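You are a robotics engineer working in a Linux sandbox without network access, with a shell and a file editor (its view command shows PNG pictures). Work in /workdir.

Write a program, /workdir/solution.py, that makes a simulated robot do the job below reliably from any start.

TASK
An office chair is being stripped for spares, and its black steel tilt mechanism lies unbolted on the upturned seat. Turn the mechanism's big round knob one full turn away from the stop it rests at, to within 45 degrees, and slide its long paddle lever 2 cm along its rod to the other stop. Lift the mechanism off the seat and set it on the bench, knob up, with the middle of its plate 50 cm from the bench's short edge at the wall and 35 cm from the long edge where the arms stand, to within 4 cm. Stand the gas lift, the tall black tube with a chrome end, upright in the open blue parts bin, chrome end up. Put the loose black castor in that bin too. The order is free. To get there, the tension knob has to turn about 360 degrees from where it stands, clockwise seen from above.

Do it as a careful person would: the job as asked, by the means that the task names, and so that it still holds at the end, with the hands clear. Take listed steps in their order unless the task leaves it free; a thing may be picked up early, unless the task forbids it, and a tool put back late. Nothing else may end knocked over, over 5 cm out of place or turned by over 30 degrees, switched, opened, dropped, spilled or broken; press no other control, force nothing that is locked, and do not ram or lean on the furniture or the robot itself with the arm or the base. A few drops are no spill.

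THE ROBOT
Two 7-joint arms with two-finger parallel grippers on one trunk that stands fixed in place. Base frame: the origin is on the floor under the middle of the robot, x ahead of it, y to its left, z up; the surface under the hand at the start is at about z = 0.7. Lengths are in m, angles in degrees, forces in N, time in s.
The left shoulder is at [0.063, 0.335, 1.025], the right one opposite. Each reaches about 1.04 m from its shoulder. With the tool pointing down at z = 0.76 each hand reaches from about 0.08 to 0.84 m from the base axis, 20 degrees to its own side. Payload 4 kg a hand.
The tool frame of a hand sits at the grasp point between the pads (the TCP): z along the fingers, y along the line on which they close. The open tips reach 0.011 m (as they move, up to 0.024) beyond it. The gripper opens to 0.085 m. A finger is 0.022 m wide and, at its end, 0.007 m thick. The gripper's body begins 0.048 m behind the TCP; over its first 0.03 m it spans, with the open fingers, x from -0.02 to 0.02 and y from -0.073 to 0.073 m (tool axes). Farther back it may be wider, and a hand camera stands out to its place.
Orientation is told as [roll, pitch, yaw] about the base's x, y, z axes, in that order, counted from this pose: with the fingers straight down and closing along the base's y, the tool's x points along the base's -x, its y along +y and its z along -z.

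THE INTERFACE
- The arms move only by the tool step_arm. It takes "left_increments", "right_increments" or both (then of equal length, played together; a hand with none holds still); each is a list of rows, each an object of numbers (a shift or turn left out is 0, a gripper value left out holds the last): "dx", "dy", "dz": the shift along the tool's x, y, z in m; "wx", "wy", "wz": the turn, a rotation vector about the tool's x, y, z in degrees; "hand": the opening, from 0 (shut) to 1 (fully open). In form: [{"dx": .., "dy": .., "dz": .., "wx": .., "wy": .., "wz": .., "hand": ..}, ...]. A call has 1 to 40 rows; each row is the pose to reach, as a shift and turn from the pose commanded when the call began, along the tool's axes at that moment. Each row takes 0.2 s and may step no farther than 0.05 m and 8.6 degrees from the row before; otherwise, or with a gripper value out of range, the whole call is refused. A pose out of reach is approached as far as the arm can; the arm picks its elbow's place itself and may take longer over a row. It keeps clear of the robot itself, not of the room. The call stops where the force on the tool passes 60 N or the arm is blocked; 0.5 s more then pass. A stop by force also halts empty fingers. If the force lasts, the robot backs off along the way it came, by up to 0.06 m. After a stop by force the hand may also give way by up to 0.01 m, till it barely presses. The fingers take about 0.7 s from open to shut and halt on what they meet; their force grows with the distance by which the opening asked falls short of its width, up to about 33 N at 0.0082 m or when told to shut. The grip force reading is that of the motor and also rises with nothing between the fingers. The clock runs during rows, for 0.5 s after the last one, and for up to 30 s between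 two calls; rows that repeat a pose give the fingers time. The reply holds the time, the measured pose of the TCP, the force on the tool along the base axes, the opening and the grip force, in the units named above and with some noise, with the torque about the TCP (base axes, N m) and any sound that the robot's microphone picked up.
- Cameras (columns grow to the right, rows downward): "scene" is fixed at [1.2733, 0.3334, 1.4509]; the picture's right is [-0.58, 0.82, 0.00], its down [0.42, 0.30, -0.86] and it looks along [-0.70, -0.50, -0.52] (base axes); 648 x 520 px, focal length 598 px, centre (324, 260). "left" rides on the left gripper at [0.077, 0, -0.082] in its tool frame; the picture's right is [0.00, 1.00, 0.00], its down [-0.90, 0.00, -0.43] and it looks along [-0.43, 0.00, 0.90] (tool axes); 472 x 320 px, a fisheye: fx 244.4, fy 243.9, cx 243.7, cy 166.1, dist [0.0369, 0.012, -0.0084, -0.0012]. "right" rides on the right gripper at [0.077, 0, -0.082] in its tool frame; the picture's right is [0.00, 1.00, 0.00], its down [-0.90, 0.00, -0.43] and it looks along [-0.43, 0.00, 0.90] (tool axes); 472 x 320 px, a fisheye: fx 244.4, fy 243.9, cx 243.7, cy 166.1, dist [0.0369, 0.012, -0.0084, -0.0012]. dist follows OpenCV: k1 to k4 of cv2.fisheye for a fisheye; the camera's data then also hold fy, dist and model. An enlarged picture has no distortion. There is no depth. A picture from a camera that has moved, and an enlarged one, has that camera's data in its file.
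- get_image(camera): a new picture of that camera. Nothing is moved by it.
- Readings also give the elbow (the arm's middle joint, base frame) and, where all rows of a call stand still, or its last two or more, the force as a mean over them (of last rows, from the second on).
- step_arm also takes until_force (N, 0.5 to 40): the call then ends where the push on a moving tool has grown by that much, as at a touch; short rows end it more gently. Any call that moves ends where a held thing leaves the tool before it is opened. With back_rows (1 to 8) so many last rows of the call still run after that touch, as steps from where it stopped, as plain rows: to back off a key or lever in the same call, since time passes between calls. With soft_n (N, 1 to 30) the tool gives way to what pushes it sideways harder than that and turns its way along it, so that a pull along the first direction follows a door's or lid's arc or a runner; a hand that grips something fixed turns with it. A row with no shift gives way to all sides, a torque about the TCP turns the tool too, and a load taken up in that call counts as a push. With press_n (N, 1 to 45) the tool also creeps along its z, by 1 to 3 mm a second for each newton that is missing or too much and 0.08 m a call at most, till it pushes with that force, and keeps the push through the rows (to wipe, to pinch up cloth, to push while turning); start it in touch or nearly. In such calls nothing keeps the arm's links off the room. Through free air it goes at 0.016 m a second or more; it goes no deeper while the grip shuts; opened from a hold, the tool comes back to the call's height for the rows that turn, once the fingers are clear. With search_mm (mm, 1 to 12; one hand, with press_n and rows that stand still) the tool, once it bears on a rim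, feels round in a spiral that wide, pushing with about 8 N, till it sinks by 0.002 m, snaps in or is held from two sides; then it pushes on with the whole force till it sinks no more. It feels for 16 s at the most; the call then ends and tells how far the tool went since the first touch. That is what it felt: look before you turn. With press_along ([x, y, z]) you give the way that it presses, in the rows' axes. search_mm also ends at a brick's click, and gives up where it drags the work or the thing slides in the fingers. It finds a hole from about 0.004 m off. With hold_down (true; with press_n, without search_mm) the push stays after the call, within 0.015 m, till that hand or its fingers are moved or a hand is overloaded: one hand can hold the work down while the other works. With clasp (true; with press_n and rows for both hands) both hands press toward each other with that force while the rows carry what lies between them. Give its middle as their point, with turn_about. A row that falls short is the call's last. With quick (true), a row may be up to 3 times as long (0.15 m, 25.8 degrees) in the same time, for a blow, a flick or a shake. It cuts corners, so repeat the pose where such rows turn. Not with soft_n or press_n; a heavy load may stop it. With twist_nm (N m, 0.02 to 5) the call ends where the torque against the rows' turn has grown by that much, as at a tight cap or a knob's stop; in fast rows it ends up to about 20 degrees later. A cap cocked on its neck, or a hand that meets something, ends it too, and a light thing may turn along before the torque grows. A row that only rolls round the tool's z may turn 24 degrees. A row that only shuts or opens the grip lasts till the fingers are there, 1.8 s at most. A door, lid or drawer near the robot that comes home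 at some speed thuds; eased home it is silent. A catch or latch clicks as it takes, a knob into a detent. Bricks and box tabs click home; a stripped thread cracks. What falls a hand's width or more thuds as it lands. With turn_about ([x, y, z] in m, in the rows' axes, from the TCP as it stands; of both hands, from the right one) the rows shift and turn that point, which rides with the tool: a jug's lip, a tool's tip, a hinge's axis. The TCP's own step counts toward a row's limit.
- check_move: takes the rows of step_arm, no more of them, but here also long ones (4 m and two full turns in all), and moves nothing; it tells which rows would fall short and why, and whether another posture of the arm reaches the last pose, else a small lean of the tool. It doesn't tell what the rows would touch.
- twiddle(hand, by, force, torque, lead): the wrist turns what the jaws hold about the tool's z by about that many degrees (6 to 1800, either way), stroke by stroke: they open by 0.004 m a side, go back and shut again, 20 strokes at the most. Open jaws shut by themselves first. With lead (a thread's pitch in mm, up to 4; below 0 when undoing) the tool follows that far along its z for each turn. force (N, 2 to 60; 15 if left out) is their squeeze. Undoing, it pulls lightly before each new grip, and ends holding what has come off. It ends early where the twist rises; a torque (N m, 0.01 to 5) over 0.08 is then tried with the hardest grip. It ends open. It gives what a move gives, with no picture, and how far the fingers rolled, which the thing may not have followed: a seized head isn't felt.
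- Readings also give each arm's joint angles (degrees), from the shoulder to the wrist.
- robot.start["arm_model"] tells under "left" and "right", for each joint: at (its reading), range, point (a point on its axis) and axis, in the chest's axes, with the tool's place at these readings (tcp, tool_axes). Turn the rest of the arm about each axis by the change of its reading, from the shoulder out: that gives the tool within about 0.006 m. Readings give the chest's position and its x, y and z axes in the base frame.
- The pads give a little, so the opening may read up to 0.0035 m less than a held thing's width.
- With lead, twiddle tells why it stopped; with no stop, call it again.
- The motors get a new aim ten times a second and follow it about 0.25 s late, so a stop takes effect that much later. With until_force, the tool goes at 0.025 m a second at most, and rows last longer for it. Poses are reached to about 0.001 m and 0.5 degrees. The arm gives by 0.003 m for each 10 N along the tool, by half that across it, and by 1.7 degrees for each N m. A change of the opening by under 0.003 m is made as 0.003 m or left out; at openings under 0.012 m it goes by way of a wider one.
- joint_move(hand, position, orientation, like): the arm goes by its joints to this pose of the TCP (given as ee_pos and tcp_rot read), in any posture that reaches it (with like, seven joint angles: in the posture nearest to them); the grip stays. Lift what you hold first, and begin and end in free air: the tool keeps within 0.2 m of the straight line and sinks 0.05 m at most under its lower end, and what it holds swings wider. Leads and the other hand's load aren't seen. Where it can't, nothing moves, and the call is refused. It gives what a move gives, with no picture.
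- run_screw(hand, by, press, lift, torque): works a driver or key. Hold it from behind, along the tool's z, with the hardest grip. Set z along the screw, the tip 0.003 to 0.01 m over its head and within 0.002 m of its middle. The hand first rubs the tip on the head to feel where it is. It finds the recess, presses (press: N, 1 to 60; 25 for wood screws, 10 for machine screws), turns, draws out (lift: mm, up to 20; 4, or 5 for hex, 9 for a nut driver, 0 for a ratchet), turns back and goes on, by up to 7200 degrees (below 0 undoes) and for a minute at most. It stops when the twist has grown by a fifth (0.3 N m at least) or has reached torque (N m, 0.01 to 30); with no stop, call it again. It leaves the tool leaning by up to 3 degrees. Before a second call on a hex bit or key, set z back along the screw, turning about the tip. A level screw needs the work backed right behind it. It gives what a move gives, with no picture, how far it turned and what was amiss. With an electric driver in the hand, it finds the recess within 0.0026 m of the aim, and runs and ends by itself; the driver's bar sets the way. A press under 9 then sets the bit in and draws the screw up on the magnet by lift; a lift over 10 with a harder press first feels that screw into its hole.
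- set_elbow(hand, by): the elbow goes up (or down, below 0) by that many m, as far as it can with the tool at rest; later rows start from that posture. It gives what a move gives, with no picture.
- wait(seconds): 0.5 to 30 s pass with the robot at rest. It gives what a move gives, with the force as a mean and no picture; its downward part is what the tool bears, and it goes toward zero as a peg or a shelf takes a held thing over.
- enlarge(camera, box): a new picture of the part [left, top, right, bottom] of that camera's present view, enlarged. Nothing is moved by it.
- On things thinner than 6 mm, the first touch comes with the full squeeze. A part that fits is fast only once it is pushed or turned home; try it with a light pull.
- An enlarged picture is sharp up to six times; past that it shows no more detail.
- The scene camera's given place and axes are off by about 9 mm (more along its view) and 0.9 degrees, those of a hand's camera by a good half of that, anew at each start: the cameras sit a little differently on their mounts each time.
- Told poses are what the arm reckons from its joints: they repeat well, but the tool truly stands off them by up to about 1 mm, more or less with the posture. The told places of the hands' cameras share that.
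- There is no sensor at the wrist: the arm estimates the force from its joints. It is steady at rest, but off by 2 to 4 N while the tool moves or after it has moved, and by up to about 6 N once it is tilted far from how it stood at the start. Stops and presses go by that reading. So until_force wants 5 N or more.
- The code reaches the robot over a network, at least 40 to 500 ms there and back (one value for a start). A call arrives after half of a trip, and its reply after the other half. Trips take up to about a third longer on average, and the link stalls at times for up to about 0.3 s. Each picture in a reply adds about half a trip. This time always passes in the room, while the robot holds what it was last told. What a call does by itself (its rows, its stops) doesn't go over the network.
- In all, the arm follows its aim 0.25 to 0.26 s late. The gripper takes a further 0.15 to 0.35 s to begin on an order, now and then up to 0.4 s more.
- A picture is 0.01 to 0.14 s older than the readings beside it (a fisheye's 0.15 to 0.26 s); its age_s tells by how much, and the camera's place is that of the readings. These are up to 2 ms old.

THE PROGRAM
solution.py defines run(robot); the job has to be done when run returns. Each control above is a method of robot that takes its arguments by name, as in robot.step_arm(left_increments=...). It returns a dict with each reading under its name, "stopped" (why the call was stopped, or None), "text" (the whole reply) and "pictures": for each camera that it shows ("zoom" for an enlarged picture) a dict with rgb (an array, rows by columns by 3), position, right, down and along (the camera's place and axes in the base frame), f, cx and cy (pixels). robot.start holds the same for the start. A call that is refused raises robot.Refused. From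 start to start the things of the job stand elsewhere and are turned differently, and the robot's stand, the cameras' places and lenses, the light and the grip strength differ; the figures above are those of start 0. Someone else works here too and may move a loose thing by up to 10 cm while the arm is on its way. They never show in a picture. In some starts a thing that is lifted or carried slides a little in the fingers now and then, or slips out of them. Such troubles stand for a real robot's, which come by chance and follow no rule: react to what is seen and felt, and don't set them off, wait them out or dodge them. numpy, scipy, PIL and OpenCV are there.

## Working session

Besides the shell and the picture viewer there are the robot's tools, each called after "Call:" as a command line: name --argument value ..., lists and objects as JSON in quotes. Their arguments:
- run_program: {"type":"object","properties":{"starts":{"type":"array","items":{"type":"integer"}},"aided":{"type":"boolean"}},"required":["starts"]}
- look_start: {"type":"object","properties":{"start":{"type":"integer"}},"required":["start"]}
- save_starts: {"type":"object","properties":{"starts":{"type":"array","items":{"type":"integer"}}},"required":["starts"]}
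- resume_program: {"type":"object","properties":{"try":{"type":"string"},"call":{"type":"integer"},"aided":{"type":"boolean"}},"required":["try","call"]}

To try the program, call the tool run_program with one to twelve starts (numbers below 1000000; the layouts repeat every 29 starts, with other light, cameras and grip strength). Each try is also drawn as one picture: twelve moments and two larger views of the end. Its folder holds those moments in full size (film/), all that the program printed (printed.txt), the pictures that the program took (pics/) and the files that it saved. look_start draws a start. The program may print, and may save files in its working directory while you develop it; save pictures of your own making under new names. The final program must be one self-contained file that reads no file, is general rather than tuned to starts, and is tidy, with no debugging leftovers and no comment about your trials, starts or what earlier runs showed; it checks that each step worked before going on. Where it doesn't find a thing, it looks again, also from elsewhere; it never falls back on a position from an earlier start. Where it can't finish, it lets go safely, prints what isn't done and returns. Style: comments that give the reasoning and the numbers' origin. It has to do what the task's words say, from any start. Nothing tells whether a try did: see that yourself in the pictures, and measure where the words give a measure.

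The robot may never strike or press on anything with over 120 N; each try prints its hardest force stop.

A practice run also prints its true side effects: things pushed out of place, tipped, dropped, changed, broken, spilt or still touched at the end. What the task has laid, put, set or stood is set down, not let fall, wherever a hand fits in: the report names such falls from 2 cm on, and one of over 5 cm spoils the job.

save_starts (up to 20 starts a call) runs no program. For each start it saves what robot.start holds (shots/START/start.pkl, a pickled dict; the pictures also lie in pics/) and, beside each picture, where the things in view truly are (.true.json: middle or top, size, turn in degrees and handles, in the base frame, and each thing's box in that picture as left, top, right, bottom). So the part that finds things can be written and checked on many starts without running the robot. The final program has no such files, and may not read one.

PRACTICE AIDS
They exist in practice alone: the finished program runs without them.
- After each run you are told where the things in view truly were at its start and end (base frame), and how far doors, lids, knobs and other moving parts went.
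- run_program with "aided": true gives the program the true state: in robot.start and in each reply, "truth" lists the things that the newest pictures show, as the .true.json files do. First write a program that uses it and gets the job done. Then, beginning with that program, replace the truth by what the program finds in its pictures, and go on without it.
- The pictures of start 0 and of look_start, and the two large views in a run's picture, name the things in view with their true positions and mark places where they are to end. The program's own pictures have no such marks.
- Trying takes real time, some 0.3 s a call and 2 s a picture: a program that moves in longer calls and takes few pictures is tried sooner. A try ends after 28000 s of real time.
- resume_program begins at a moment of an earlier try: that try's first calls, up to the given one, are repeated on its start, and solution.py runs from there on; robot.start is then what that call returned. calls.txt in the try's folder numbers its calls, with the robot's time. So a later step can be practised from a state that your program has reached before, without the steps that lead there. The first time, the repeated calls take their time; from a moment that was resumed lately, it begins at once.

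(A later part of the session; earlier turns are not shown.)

```bash
cd /workdir && cat parts/p4c_eyes.py
```

```text
# ------------------------------------------------------------------------------- finding things

SEAT_HEIGHT = 0.059
AS_TOLD = level([0, 0, 0])

# The ground plan: a grid over all that the arms reach in front of the robot.
CELL = 0.004
PLAN = np.stack(np.meshgrid(np.arange(0.1, 1.1, CELL), np.arange(-0.7, 1.0, CELL), BENCH, indexing="ij"), -1)[:, :, 0]


def square(half, step):
    """Level shifts that fill a square."""
    run = np.arange(-half, half + step / 2, step)
    return np.array([[x, y, 0] for x in run for y in run])


def blur(plan, size):
    return cv2.GaussianBlur(np.float32(plan), (0, 0), size / CELL)


class Colours:
    """A view's colours on the ground plan, cut at any height above the bench.

    Blueness counts from the wooden bench's, which takes out the camera's colour cast: the black
    parts then come to about 0.17 and the bin to over 0.4.
    """

    def __init__(self, view):
        self.view = view
        self.blueness = view.logs @ np.float32([-0.5, -0.5, 1])
        middle = PLAN[(np.abs(PLAN[..., :2] - [0.55, 0.1]) < [0.25, 0.5]).all(-1)][::7]
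        middle = middle[view.sees(middle)]
        # What stands on the bench is bluer than it, so the bench is among the least blue.
        self.blueness -= np.percentile(sample(self.blueness, view.project(middle)), 30) if len(middle) else 0

    def at(self, image, height):
        return sample(image * self.view.clear, self.view.project(PLAN + height * UP))

    def black(self, height):
        blueness = self.at(self.blueness, height)
        return (blueness > 0.08) * np.where(blueness < 0.4, 1.0, 0.3)

    def blue_patch(self):
        return blur(self.at(self.blueness, BIN_RIM / 2) > 0.4, 0.05)

    def black_patch(self):
        return blur(self.black(SEAT_HEIGHT), 0.07)

    def black_column(self):
        return blur(np.mean([self.black(height) for height in np.linspace(0.02, 0.2, 5)], 0), 0.012)

    def bench_corner(self):
        """High where the bench ends both toward the robot and to the left, with the wall beyond."""
        x, y = CELL * np.mgrid[-70:71, -70:71]
        inward = np.minimum(x, -y)
        return cv2.filter2D(np.float32(self.at(self.blueness, 0) > 0.07), -1, -np.sign(inward) * (np.abs(inward) < 0.03),
                            borderType=cv2.BORDER_CONSTANT)

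    def white_ring(self):
        radius = CELL * np.hypot(*np.mgrid[-8:9, -8:9])
        ring, beside = np.abs(radius - 0.024) < 0.003, (radius < 0.018) | (np.abs(radius - 0.031) < 0.002)
        light = self.at(self.view.rgb.mean(2), CASTOR_TOP)
        return cv2.filter2D(light, -1, ring / ring.sum() - beside / beside.sum())


# How to search for a part.  hint: a map that is high where it may be; the `spots` best places on
# it are searched `within` so far, at turns `turn` apart and on supports of these `heights`.
# least: the score from which a fit is believed.
Search = namedtuple("Search", "hint spots within turn heights least")
SEARCHES = {BIN.name: Search(Colours.blue_patch, 1, 0.06, 6, [0], 0.3),
            CASTOR.name: Search(Colours.white_ring, 3, 0.012, 12, [0], 0.45),
            GAS_LIFT.name: Search(Colours.black_column, 100, 0.03, 360, [0], 0.4),
            MECHANISM.name: Search(Colours.black_patch, 48, 0.036, 5, [SEAT_HEIGHT, 0], 0.35)}
STANDING = [0.02, 0.02, 0.002, 0.005, 0.005, 0.2]      # the give of a thing on a known support
NEAR, NUDGED = 0.02, 0.12       # how far off a part may be when left alone, and when someone moved it


def peaks(hint, count, spacing):
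    """The highest places on a map, each more than `spacing` from the others along x or y."""
    hint, spots, reach = hint.copy(), [], int(spacing / CELL)
    floor = max(0.25 * hint.max(), 0)
    while len(spots) < count and hint.max() > floor:
        i, j = np.unravel_index(hint.argmax(), hint.shape)
        spots.append(PLAN[i, j])
        hint[max(i - reach + 1, 0):i + reach, max(j - reach + 1, 0):j + reach] = floor
    return spots


def moved(a, b, symmetric=False):
    """Whether two sightings differ by more than a grasp or a set-down forgives."""
    return apart(a.p, b.p) > 0.012 or (not symmetric and abs(wrap(a.yaw - b.yaw)) > 8)


def merit(match):
    """Of two equally good fits, the one that more of the picture speaks for is the better."""
    return match.score * np.sqrt(match.seen)


def best_fit(view, shape, spots, within, turn):
    """The best Match round some spots: a scan at all turns, then a fit of the most promising."""
    poses = [level(spot, yaw) for spot in spots for yaw in np.arange(0, 360, turn)]
    picked = []
    for match in scan(view, shape, poses, square(within, min(0.006, within / 4)), 0.003):
        if len(picked) < 4 and all(moved(match.pose, other) for other in picked):
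            picked.append(match.pose)
    return max((fit(view, shape, pose, STANDING, 0.005) for pose in picked), key=merit)


class Eyes:
    """The two hand cameras, and what they last showed of the parts."""

    def __init__(self, link, arms):
        self.link, self.arms = link, arms
        self.mounts = {arm: self.find_mount(arm, link.readings["pictures"][arm.side]) for arm in arms}
        self.where = {}             # part's name -> its pose
        self.slide = 0.0            # how far the lever is out

    @staticmethod
    def find_mount(arm, picture):
        """A camera sits some 5 mm off its told place; where it shows its own pads tells how."""
        view, tool = View(picture, AS_TOLD), arm.pose
        shifts = np.vstack([square(0.0128, 0.0016) + depth * UP for depth in np.arange(-0.02, 0.021, 0.002)])
        rough, = scan(view, PADS_SHAPE, [tool], shifts @ view.camera.R.T, 0.001)
        pads = fit(view, PADS_SHAPE, rough.pose, [0.006] * 3 + [0.005] * 3, 0.002)
        if pads.score < 0.35:
            return AS_TOLD
        return view.camera.inverse().then(tool).then(pads.pose.inverse()).then(view.camera)

    def shape(self, part):
        if part is MECHANISM:
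            return mechanism_shape(round(self.slide, 3))
        return {BIN.name: BIN_SHAPE, CASTOR.name: CASTOR_SHAPE, GAS_LIFT.name: GAS_LIFT_SHAPE}[part.name]

    def view(self, arm, box=None):
        """A new picture from an open hand, whole or a box of it enlarged, with the robot blotted out."""
        if box is None:
            picture = self.link.call("get_image", camera=arm.side)["pictures"][arm.side]
        else:
            picture = self.link.call("enlarge", camera=arm.side, box=box)["pictures"]["zoom"]
        view = View(picture, self.mounts[arm])
        for solid in GRIPPER_SOLIDS:
            view.blot(arm.pose((solid[:, None] + solid).reshape(-1, 3) / 2))
        centres, radii = arm.other.balls(arm.other.joints, arm.other.load)
        for centre, radius in zip(centres[0], radii):
            if view.camera.local(centre)[2] > radius:
                view.blot(centre + circle(radius) @ view.camera.R.T)
        return view

    def enlarged(self, arm, view, shape, pose):
        """A closer view of a thing, unless it fills the picture already."""
        uv = view.project(pose(shape.points))
        middle, half = (uv.min(0) + uv.max(0)) / 2, max(np.ptp(uv, axis=0).max() / 2 + 10, 40)   # 6 times at most
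        box = np.clip([middle - half, middle + half], 0, view.clear.shape[::-1]).astype(int)
        return self.view(arm, box.ravel().tolist()) if half < 120 and (box[1] - box[0]).min() > 20 else view

    def searches(self, part, view, anywhere):
        """Ever wider searches for a part, as (spots, within): where it was, round there, anywhere."""
        search, before = SEARCHES[part.name], self.where.get(part.name)
        if before is not None:
            yield [before.p], NEAR
            yield before.p + square(NUDGED - 0.04, 0.08), 0.042
        if anywhere:
            spots = peaks(search.hint(Colours(view)), search.spots, 2 * search.within)
            batch = max(1, int(2.5 * search.turn))          # some 900 turns at a time
            for first in range(0, len(spots), batch):
                yield [spot + height * UP for spot in spots[first:first + batch] for height in search.heights], search.within

    def find(self, part, views, anywhere=False):
        """Look for a part in some hands' views; note its pose and give it, or else None."""
        search, shape = SEARCHES[part.name], self.shape(part)
        others = [(self.shape(other), self.where[other.name]) for other in (BIN, GAS_LIFT)
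                  if other is not part and other.name in self.where]
        for view in views.values():
            view.blockers = others
        for stage in zip_longest(*(self.searches(part, view, anywhere) for view in views.values())):
            rough = {arm: best_fit(views[arm], shape, *area, search.turn) for arm, area in zip(views, stage) if area}
            for arm in sorted(rough, key=lambda arm: -merit(rough[arm])):
                if rough[arm].score < 0.7 * search.least:
                    continue
                view = self.enlarged(arm, views[arm], shape, rough[arm].pose)
                view.blockers = others
                match = rough[arm] if view is views[arm] else best_fit(view, shape, [rough[arm].pose.p], 0.012, search.turn)
                if match.score >= search.least and match.seen > (0.5 if anywhere else 0.15):
                    self.where[part.name] = match.pose
                    if part is MECHANISM and match.seen > 0.5:
                        self.read_lever(view, match.pose)
                    return match.pose
        return None

    def read_lever(self, view, pose):
        shifts = np.array([[-out, y, 0] for out in np.arange(-0.003, 0.0235, 0.001) for y in np.arange(-3, 4) / 1000])
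        rough, = scan(view, PADDLE_SHAPE, [pose], shifts @ pose.R.T, 0.001)
        paddle = fit(view, PADDLE_SHAPE, rough.pose, [0.003, 0.003, 0, 0, 0, 0], 0.0015)
        if paddle.score > 0.35 and paddle.seen > 0.7:
            self.slide = float(np.clip(-pose.local(paddle.pose.p)[0], 0, LEVER_TRAVEL))

    @staticmethod
    def bench_corner(view):
        """The bench's corner at the wall and the robot, with x across the bench; or None."""
        spots = peaks(Colours(view).bench_corner(), 1, CELL)
        if spots:
            rough = scan(view, BENCH_SHAPE, [level(spots[0], yaw) for yaw in range(-12, 13)], square(0.02, 0.004), 0.003)
            match = fit(view, BENCH_SHAPE, rough[0].pose, [0.02, 0.02, 0, 0, 0, 0.05], 0.006)
            if match.score > 0.3:
                return match.pose
        return None

    def clutter(self, views, corner):
        """All else that lies on the bench, the seat too: what no view shows in the bench's colour."""
        seen, bare = np.zeros((2,) + PLAN.shape[:2], bool)
        for view in views:
            colours = Colours(view)
            for part in PARTS:
                for solid in self.shape(part).solids if part.name in self.where else []:
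                    view.blot((self.where[part.name](solid)[:, None] + circle(0.012)).reshape(-1, 3))
            clear = colours.at(np.ones_like(view.clear), SEAT_HEIGHT / 2) > 0.99
            seen |= clear
            bare |= clear & (np.abs(colours.at(cv2.blur(colours.blueness, (3, 3)), SEAT_HEIGHT / 2)) < 0.09)
        inside = (np.abs(corner.local(PLAN)[..., :2] * [1, -1] - BENCH_SIZE / 2) < BENCH_SIZE / 2 - 0.04).all(-1)
        patches, count = ndimage.label(ndimage.binary_opening(seen & inside & ~bare, np.ones((3, 3))))
        covered = np.zeros(patches.shape, np.uint8)
        for patch in range(1, count + 1):       # their hulls, since fingers and parts hide some of each
            cv2.fillConvexPoly(covered, cv2.convexHull(np.int32(np.argwhere(patches == patch)[:, ::-1])), 1)
        return Clutter(CELL * (ndimage.distance_transform_edt(1 - covered) - ndimage.distance_transform_edt(covered)),
                       BENCH + SEAT_HEIGHT)


class Clutter(namedtuple("Clutter", "aside top")):
    """An obstacle of any outline, given as the distance to it on the ground plan."""

    def distance(self, points):
        cells = np.clip(((points[..., :2] - PLAN[0, 0, :2]) / CELL).round().astype(int), 0, np.array(self.aside.shape) - 1)
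        return outside(np.stack([self.aside[cells[..., 0], cells[..., 1]], points[..., 2] - self.top], -1))
```

```bash
cd /workdir && cat dev/truth_eyes.py dev/fake_eyes.py dev/vis.py dev/off.py; cat /tmp/f.py; cat pr.sh py sp.py mont.py; ls runs
```

```text
import pickle, time
np.set_printoptions(precision=3, suppress=True, linewidth=220)
TRUTH = {}
import builtins
def log(*a, **k):
    with open('log.txt', 'a') as f: builtins.print(*a, file=f, **k)
def print(*a, **k):
    builtins.print(*a, **k); log(*a, **k)
def truth_pose(part):
    T = TRUTH
    if part is MECHANISM:
        t = T['tilt mechanism']; return level(np.array(t['centre']) - [0, 0, 0.033], t['yaw'] + 90)
    if part is BIN:
        t = T['blue parts bin']; return level(at_height(t['centre'], BENCH), bearing(np.array(t['handles'][0]) - t['centre']))
    if part is GAS_LIFT:
        t = T['spare gas lift']
        if t['tilt'] > 10: return None
        return level(at_height(t['centre'], t['foot_top_z'][0]), 0)
    if part is CASTOR:
        t = T['spare castor']; c = np.array(t['centre'])
        yaw = t['yaw'] - 90
        return level(at_height(c - 0.032 * toward(yaw) + 0.003 * toward(yaw + 90), c[2] - 0.027), yaw)
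def brief():
    out = []
    for n, k in (('tilt mechanism', 'mech'), ('tension knob', 'knob'), ('tilt lock lever', 'lever'), ('blue parts bin', 'bin'), ('spare gas lift', 'gas'), ('spare castor', 'cas'), ('spare castor wheel', 'wheel')):
        t = TRUTH.get(n)
        if t: out.append((k, (t['now'],) if 'now' in t else tuple(t['centre']) + (t.get('yaw'), t.get('tilt'))))
    return dict(out)
_call = Link.call
_last = {}
def logged(self, control, **a):
    try:
        r = _call(self, control, **a)
    except Trouble as e:
        log('   REFUSED', control, e); raise
    for t in r.get('truth') or []: TRUTH[t['name']] = t
    L = self.readings; self.n = getattr(self, 'n', 0) + 1
    if control not in ('get_image', 'enlarge'):
        hs = [a['hand']] if 'hand' in a else [h for h in ('left', 'right') if h + '_increments' in a] or [getattr(self, 'h', 'left')]
        h = self.h = hs[0]
        log(f"  {self.n:3d} {L['t']:6.1f} {control[:5]} {h[0]}", L[h + '_ee_pos'], [round(x) for x in L[h + '_tcp_rot']], 'F', L[h + '_contact_force'], 'T', L[h + '_wrist_torque'], 'w', L[h + '_grip_width'], L[h + '_grasp_force'], 'q', [round(x) for x in L[h + '_joint angles']], (L['stopped'] or '')[:110])
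    b = brief()
    ch = {k: v for k, v in b.items() if k not in _last or np.abs((np.array(v, float) - np.array(_last[k], float)) / ([0.002] * 3 + [1.5, 1.5] if len(v) > 1 else [0.0005 if k == 'lever' else 1])).max() > 1}
    if ch:
        log('        truth', ch); _last.update(ch)
    return r
Link.call = logged


def project(pic, P):
    d = np.asarray(P, float) - pic['position']
    x, y, z = d @ pic['right'], d @ pic['down'], d @ pic['along']
    r = np.hypot(x, y) + 1e-12; t = np.arctan2(r, z); k = pic['dist']; t2 = t * t
    s = t * (1 + t2 * (k[0] + t2 * (k[1] + t2 * (k[2] + t2 * k[3])))) / r
    return np.stack([pic['cx'] + pic['f'] * x * s, pic['cy'] + pic['fy'] * y * s], -1)
class Eyes:
    def __init__(s, link):
        s.link = link; s.k = 0
        for t in link.readings.get('truth', []): TRUTH[t['name']] = t
    @property
    def slide(s): return TRUTH['tilt lock lever']['now']
    def keep(s, tag, pic):
        s.k += 1
        pickle.dump(dict(pic=pic, truth=dict(TRUTH), readings={k: v for k, v in s.link.readings.items() if k not in ('pictures', 'truth')}), open(f'p{s.k:03d}_{tag}.pkl', 'wb'))
    def wide(s, side, tag):
        pic = s.link.call('get_image', camera=side)['pictures'][side]; s.keep(f'{tag}_{side}', pic); return pic
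    def zoom(s, side, pic, part, tag):
        pose = truth_pose(part)
        if pose is None: return
        pts = np.array([[x + a * hx, y + b * hy, c * top] for x, y, hx, hy, top in part.blocks for a in (-1, 1) for b in (-1, 1) for c in (0, 1)])
        uv = project(pic, pose(pts)); lo, hi = uv.min(0), uv.max(0); c = (lo + hi) / 2; h = max((hi - lo).max() / 2 + 10, 40)
        box = [int(v) for v in np.clip(np.r_[c - h, c + h], 0, [472, 320, 472, 320])]
        if min(box[2] - box[0], box[3] - box[1]) > 30:
            s.keep(f'{tag}_{side}_{part.name[:3]}Z', s.link.call('enlarge', camera=side, box=box)['pictures']['zoom'])
    def survey(s, where):
        s.link.call('wait', seconds=0.5)
        for side in ('left', 'right'):
            pic = s.wide(side, 'sv')
            if not where or s.k > 30:
                for part in ((CASTOR, BIN) if side == 'left' else (MECHANISM, GAS_LIFT)): s.zoom(side, pic, part, 'sv')
        return {p.name: truth_pose(p) for p in (MECHANISM, BIN, CASTOR, GAS_LIFT) if truth_pose(p) is not None}
    def bench(s):
        c = np.array(TRUTH['assembly bench']['top'])
        return level(c + [-0.39, 0.65, 0]), Block(level(c + [0.244, -0.391, 0], -62), np.array([0.234, 0.218]), 0.76)
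    def close_look(s, side, part, before, quiet=False):
        if quiet:
            s.link.call('get_image', camera=side); return
        s.link.call('wait', seconds=0.5)
        if part is BIN: s.wide('left' if side == 'right' else 'right', 'cl_bin2')
        pic = s.wide(side, 'cl_' + part.name[:3])
        return truth_pose(part)
import sys,glob,pickle,os,time
sys.path.insert(0,'/workdir'); sys.path.insert(0,'/workdir/dev')
for f in ['p1_geom','p2_parts','p3_arm','p4a_fit','p4b_shapes','p4c_eyes']:
    p=f'/workdir/parts/{f}.py'
    if os.path.exists(p): exec(compile(open(p).read(),p,'exec'))
from mont import mont,lab,st
np.set_printoptions(precision=3,suppress=True,linewidth=200)
I=level([0,0,0])
def L(p): return pickle.load(open(p,'rb'))
def tool(rd,side):
    return Pose(np.array(rd[side+'_ee_pos'],float),Rotation.from_euler('xyz',rd[side+'_tcp_rot'],degrees=True).as_matrix()@TOOL_AT_ZERO)
def tpose(T,k):
    if k=='til':
        t=T['tilt mechanism']; return level(np.array(t['centre'])-[0,0,0.033],t['yaw']+90)
    if k=='bin':
        t=T['blue parts bin']; return level(at_height(t['centre'],BENCH),bearing(np.array(t['handles'][0])-t['centre']))
    if k=='gas':
        t=T['spare gas lift']; return level(at_height(t['centre'],t['foot_top_z'][0]),0)
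    if k=='cas':
        t=T['spare castor']; c=np.array(t['centre']); yaw=t['yaw']-90
        return level(at_height(c-0.032*toward(yaw)+0.003*toward(yaw+90),c[2]-0.027),yaw)
def draw(view,items,scale=1,g=0.7,crop=None):
    im=(255*(view.rgb/255.)**g*(0.6+0.4*view.clear[...,None])).astype(np.uint8)
    im=cv2.resize(im,None,fx=scale,fy=scale,interpolation=cv2.INTER_CUBIC)
    for shape,pose,col in items:
        p,t=shape.edges(pose,view.camera.p,3000)
        for u in (view.project(p)+0.5)*scale-0.5:
            if abs(u).max()<5000: cv2.circle(im,(int(u[0]*16),int(u[1]*16)),14,col,-1,cv2.LINE_AA,4)
    if crop: 
        x0,y0,x1,y1=[int(c*scale) for c in crop]; im=im[max(y0,0):y1,max(x0,0):x1]
    return im
def side_of(f): return 'left' if 'left' in os.path.basename(f) else 'right'
def mount_of(picture,T):
    v=View(picture,I); a=np.arange(-.0128,.013,.0016)
    G=np.array([[x,y,z] for x in a for y in a for z in np.arange(-.02,.0201,.002)])
    f=fit(v,PADS_SHAPE,scan(v,PADS_SHAPE,[T],G@v.camera.R.T,0.001)[0].pose,[.006]*3+[.005]*3,0.002)
    return v.camera.inverse().then(T).then(f.pose.inverse()).then(v.camera)
_M={}
def mounts(d):
    if d not in _M:
        _M[d]={}
        for side in ('left','right'):
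            p=L(sorted(glob.glob(f'{d}/p*_sv_{side}.pkl'))[0]); _M[d][side]=mount_of(p['pic'],tool(p['readings'],side))
    return _M[d]
def load(f):
    p=L(f); side=side_of(f); return View(p['pic'],mounts(os.path.dirname(f))[side]),p['truth'],p['readings'],side
def mask(v,T):
    for solid in GRIPPER_SOLIDS:
        pts=(solid[:,None]+solid)/2
        cv2.fillConvexPoly(v.clear,cv2.convexHull(np.int32(v.project(T(pts.reshape(-1,3))).round())),0)
PARTS=dict(til=MECHANISM,bin=BIN,cas=CASTOR,gas=GAS_LIFT)
SH=dict(til=mechanism_shape(0),bin=BIN_SHAPE,cas=CASTOR_SHAPE,gas=GAS_LIFT_SHAPE)
"""Offline Eyes on saved pictures; enlargements come from saved zooms if there is one."""
from vis import *
class FL:
    def __init__(s,d):
        s.d=d; n=int(d.split('start')[-1]); s.readings=dict(st(n)); s.pic={}; s.zoom={}
    def call(s,c,camera=None,box=None):
        if c=='get_image': return dict(pictures={camera:s.pic[camera]})
        raise KeyError
    def use(s,f):
        p=L(f); s.readings.update(p['readings']); s.pic[side_of(f)]=p['pic']; s.T=p['truth']
def setup(d):
    link=FL(d); arms=[Arm(link,s,lambda:[]) for s in ('left','right')]; arms[0].other,arms[1].other=arms[1],arms[0]
    E=Eyes(link,arms); E.enlarged=lambda arm,view,shape,pose:view
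    return link,dict(left=arms[0],right=arms[1]),E
from off import *
ims=[]
for d in sorted(glob.glob('runs/01[23]_start*'))[::2]:
    link,A,E=setup(d); link.use(d+'/p001_sv_left.pkl'); link.use(d+'/p004_sv_right.pkl')
    V={a:E.view(a) for a in A.values()}; out=d[5:]
    for k in ('bin','gas','cas','til'):
        t0=time.time(); p=E.find(PARTS[k],V,True); t=tpose(link.T,k)
        out+=f' | {k} '+('none' if p is None else f'{((p.p-t.p)*1000).round()} {wrap(p.yaw-t.yaw):.0f}')+f' {time.time()-t0:.1f}s'
    print(out,E.slide)
    PP=PARTS; import vis; vis.PARTS=tuple(PP.values())
    c=E.bench_corner(V[A['left']]); raw=np.uint8(sample(V[A['left']].rgb,V[A['left']].project(PLAN))/2+sample(V[A['right']].rgb,V[A['right']].project(PLAN))/2); C=E.clutter(V.values(),c); vis.PARTS=PP
    raw[np.abs(C.aside)<0.005]=(0,255,0); ims.append(lab(raw,d[14:]))
mont(ims,4,'/tmp/m.png')
#!/bin/bash
cut -c1-${W:-215} $(ls -d /workdir/runs/* | tail -${1:-1} | head -1)/printed.txt
#!/bin/bash
cd /workdir; PYTHONPATH=$PYTHONPATH:/workdir/dev python3 "$@"
import sys,glob,pickle,os
from mont import *
# sp.py cols gamma glob...
ims=[]
for g in sys.argv[3:]:
    for f in sorted(glob.glob(g)):
        i=pickle.load(open(f,'rb'))['pic']['rgb']
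        ims.append(lab((255*(i/255.)**float(sys.argv[2])).astype(np.uint8),f.split('/')[-2].split('_')[-1][5:]+':'+os.path.basename(f)[1:-4]))
mont(ims,int(sys.argv[1]),'/tmp/m.png',scale=min(1,2000/(472*int(sys.argv[1]))))
import sys,pickle,numpy as np,cv2
def mont(ims,cols,path,scale=1):
    h=max(i.shape[0] for i in ims); w=max(i.shape[1] for i in ims)
    rows=(len(ims)+cols-1)//cols
    M=np.zeros((rows*h,cols*w,3),np.uint8)
    for k,i in enumerate(ims):
        if i.ndim==2: i=np.dstack([i]*3)
        M[k//cols*h:k//cols*h+i.shape[0],k%cols*w:k%cols*w+i.shape[1]]=i
    if scale!=1: M=cv2.resize(M,None,fx=scale,fy=scale,interpolation=cv2.INTER_AREA if scale<1 else cv2.INTER_CUBIC)
    cv2.imwrite(path,M[...,::-1])
def lab(i,t):
    i=np.ascontiguousarray(i).copy(); cv2.putText(i,str(t),(5,22),0,0.7,(255,255,0),2); return i
def st(s): return pickle.load(open(f'/workdir/shots/{s}/start.pkl','rb'))
if __name__=='__main__':
    cam=sys.argv[1]; ss=[int(a) for a in sys.argv[3:]]
    mont([lab(st(s)['pictures'][cam]['rgb'],s) for s in ss],int(sys.argv[2]),'/tmp/m.png')
002_start1
004_start0
005_start0
006_start15
007_start2
008_start2
009_start0
009_start1
010_start13
010_start15
010_start18
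010_start19
010_start2
010_start4
011_start2
012_start18
012_start19
012_start2
012_start24
012_start3
012_start4
012_start5
012_start6
013_start10
013_start13
013_start15
013_start2
013_start24
013_start7
013_start8
013_start9
```

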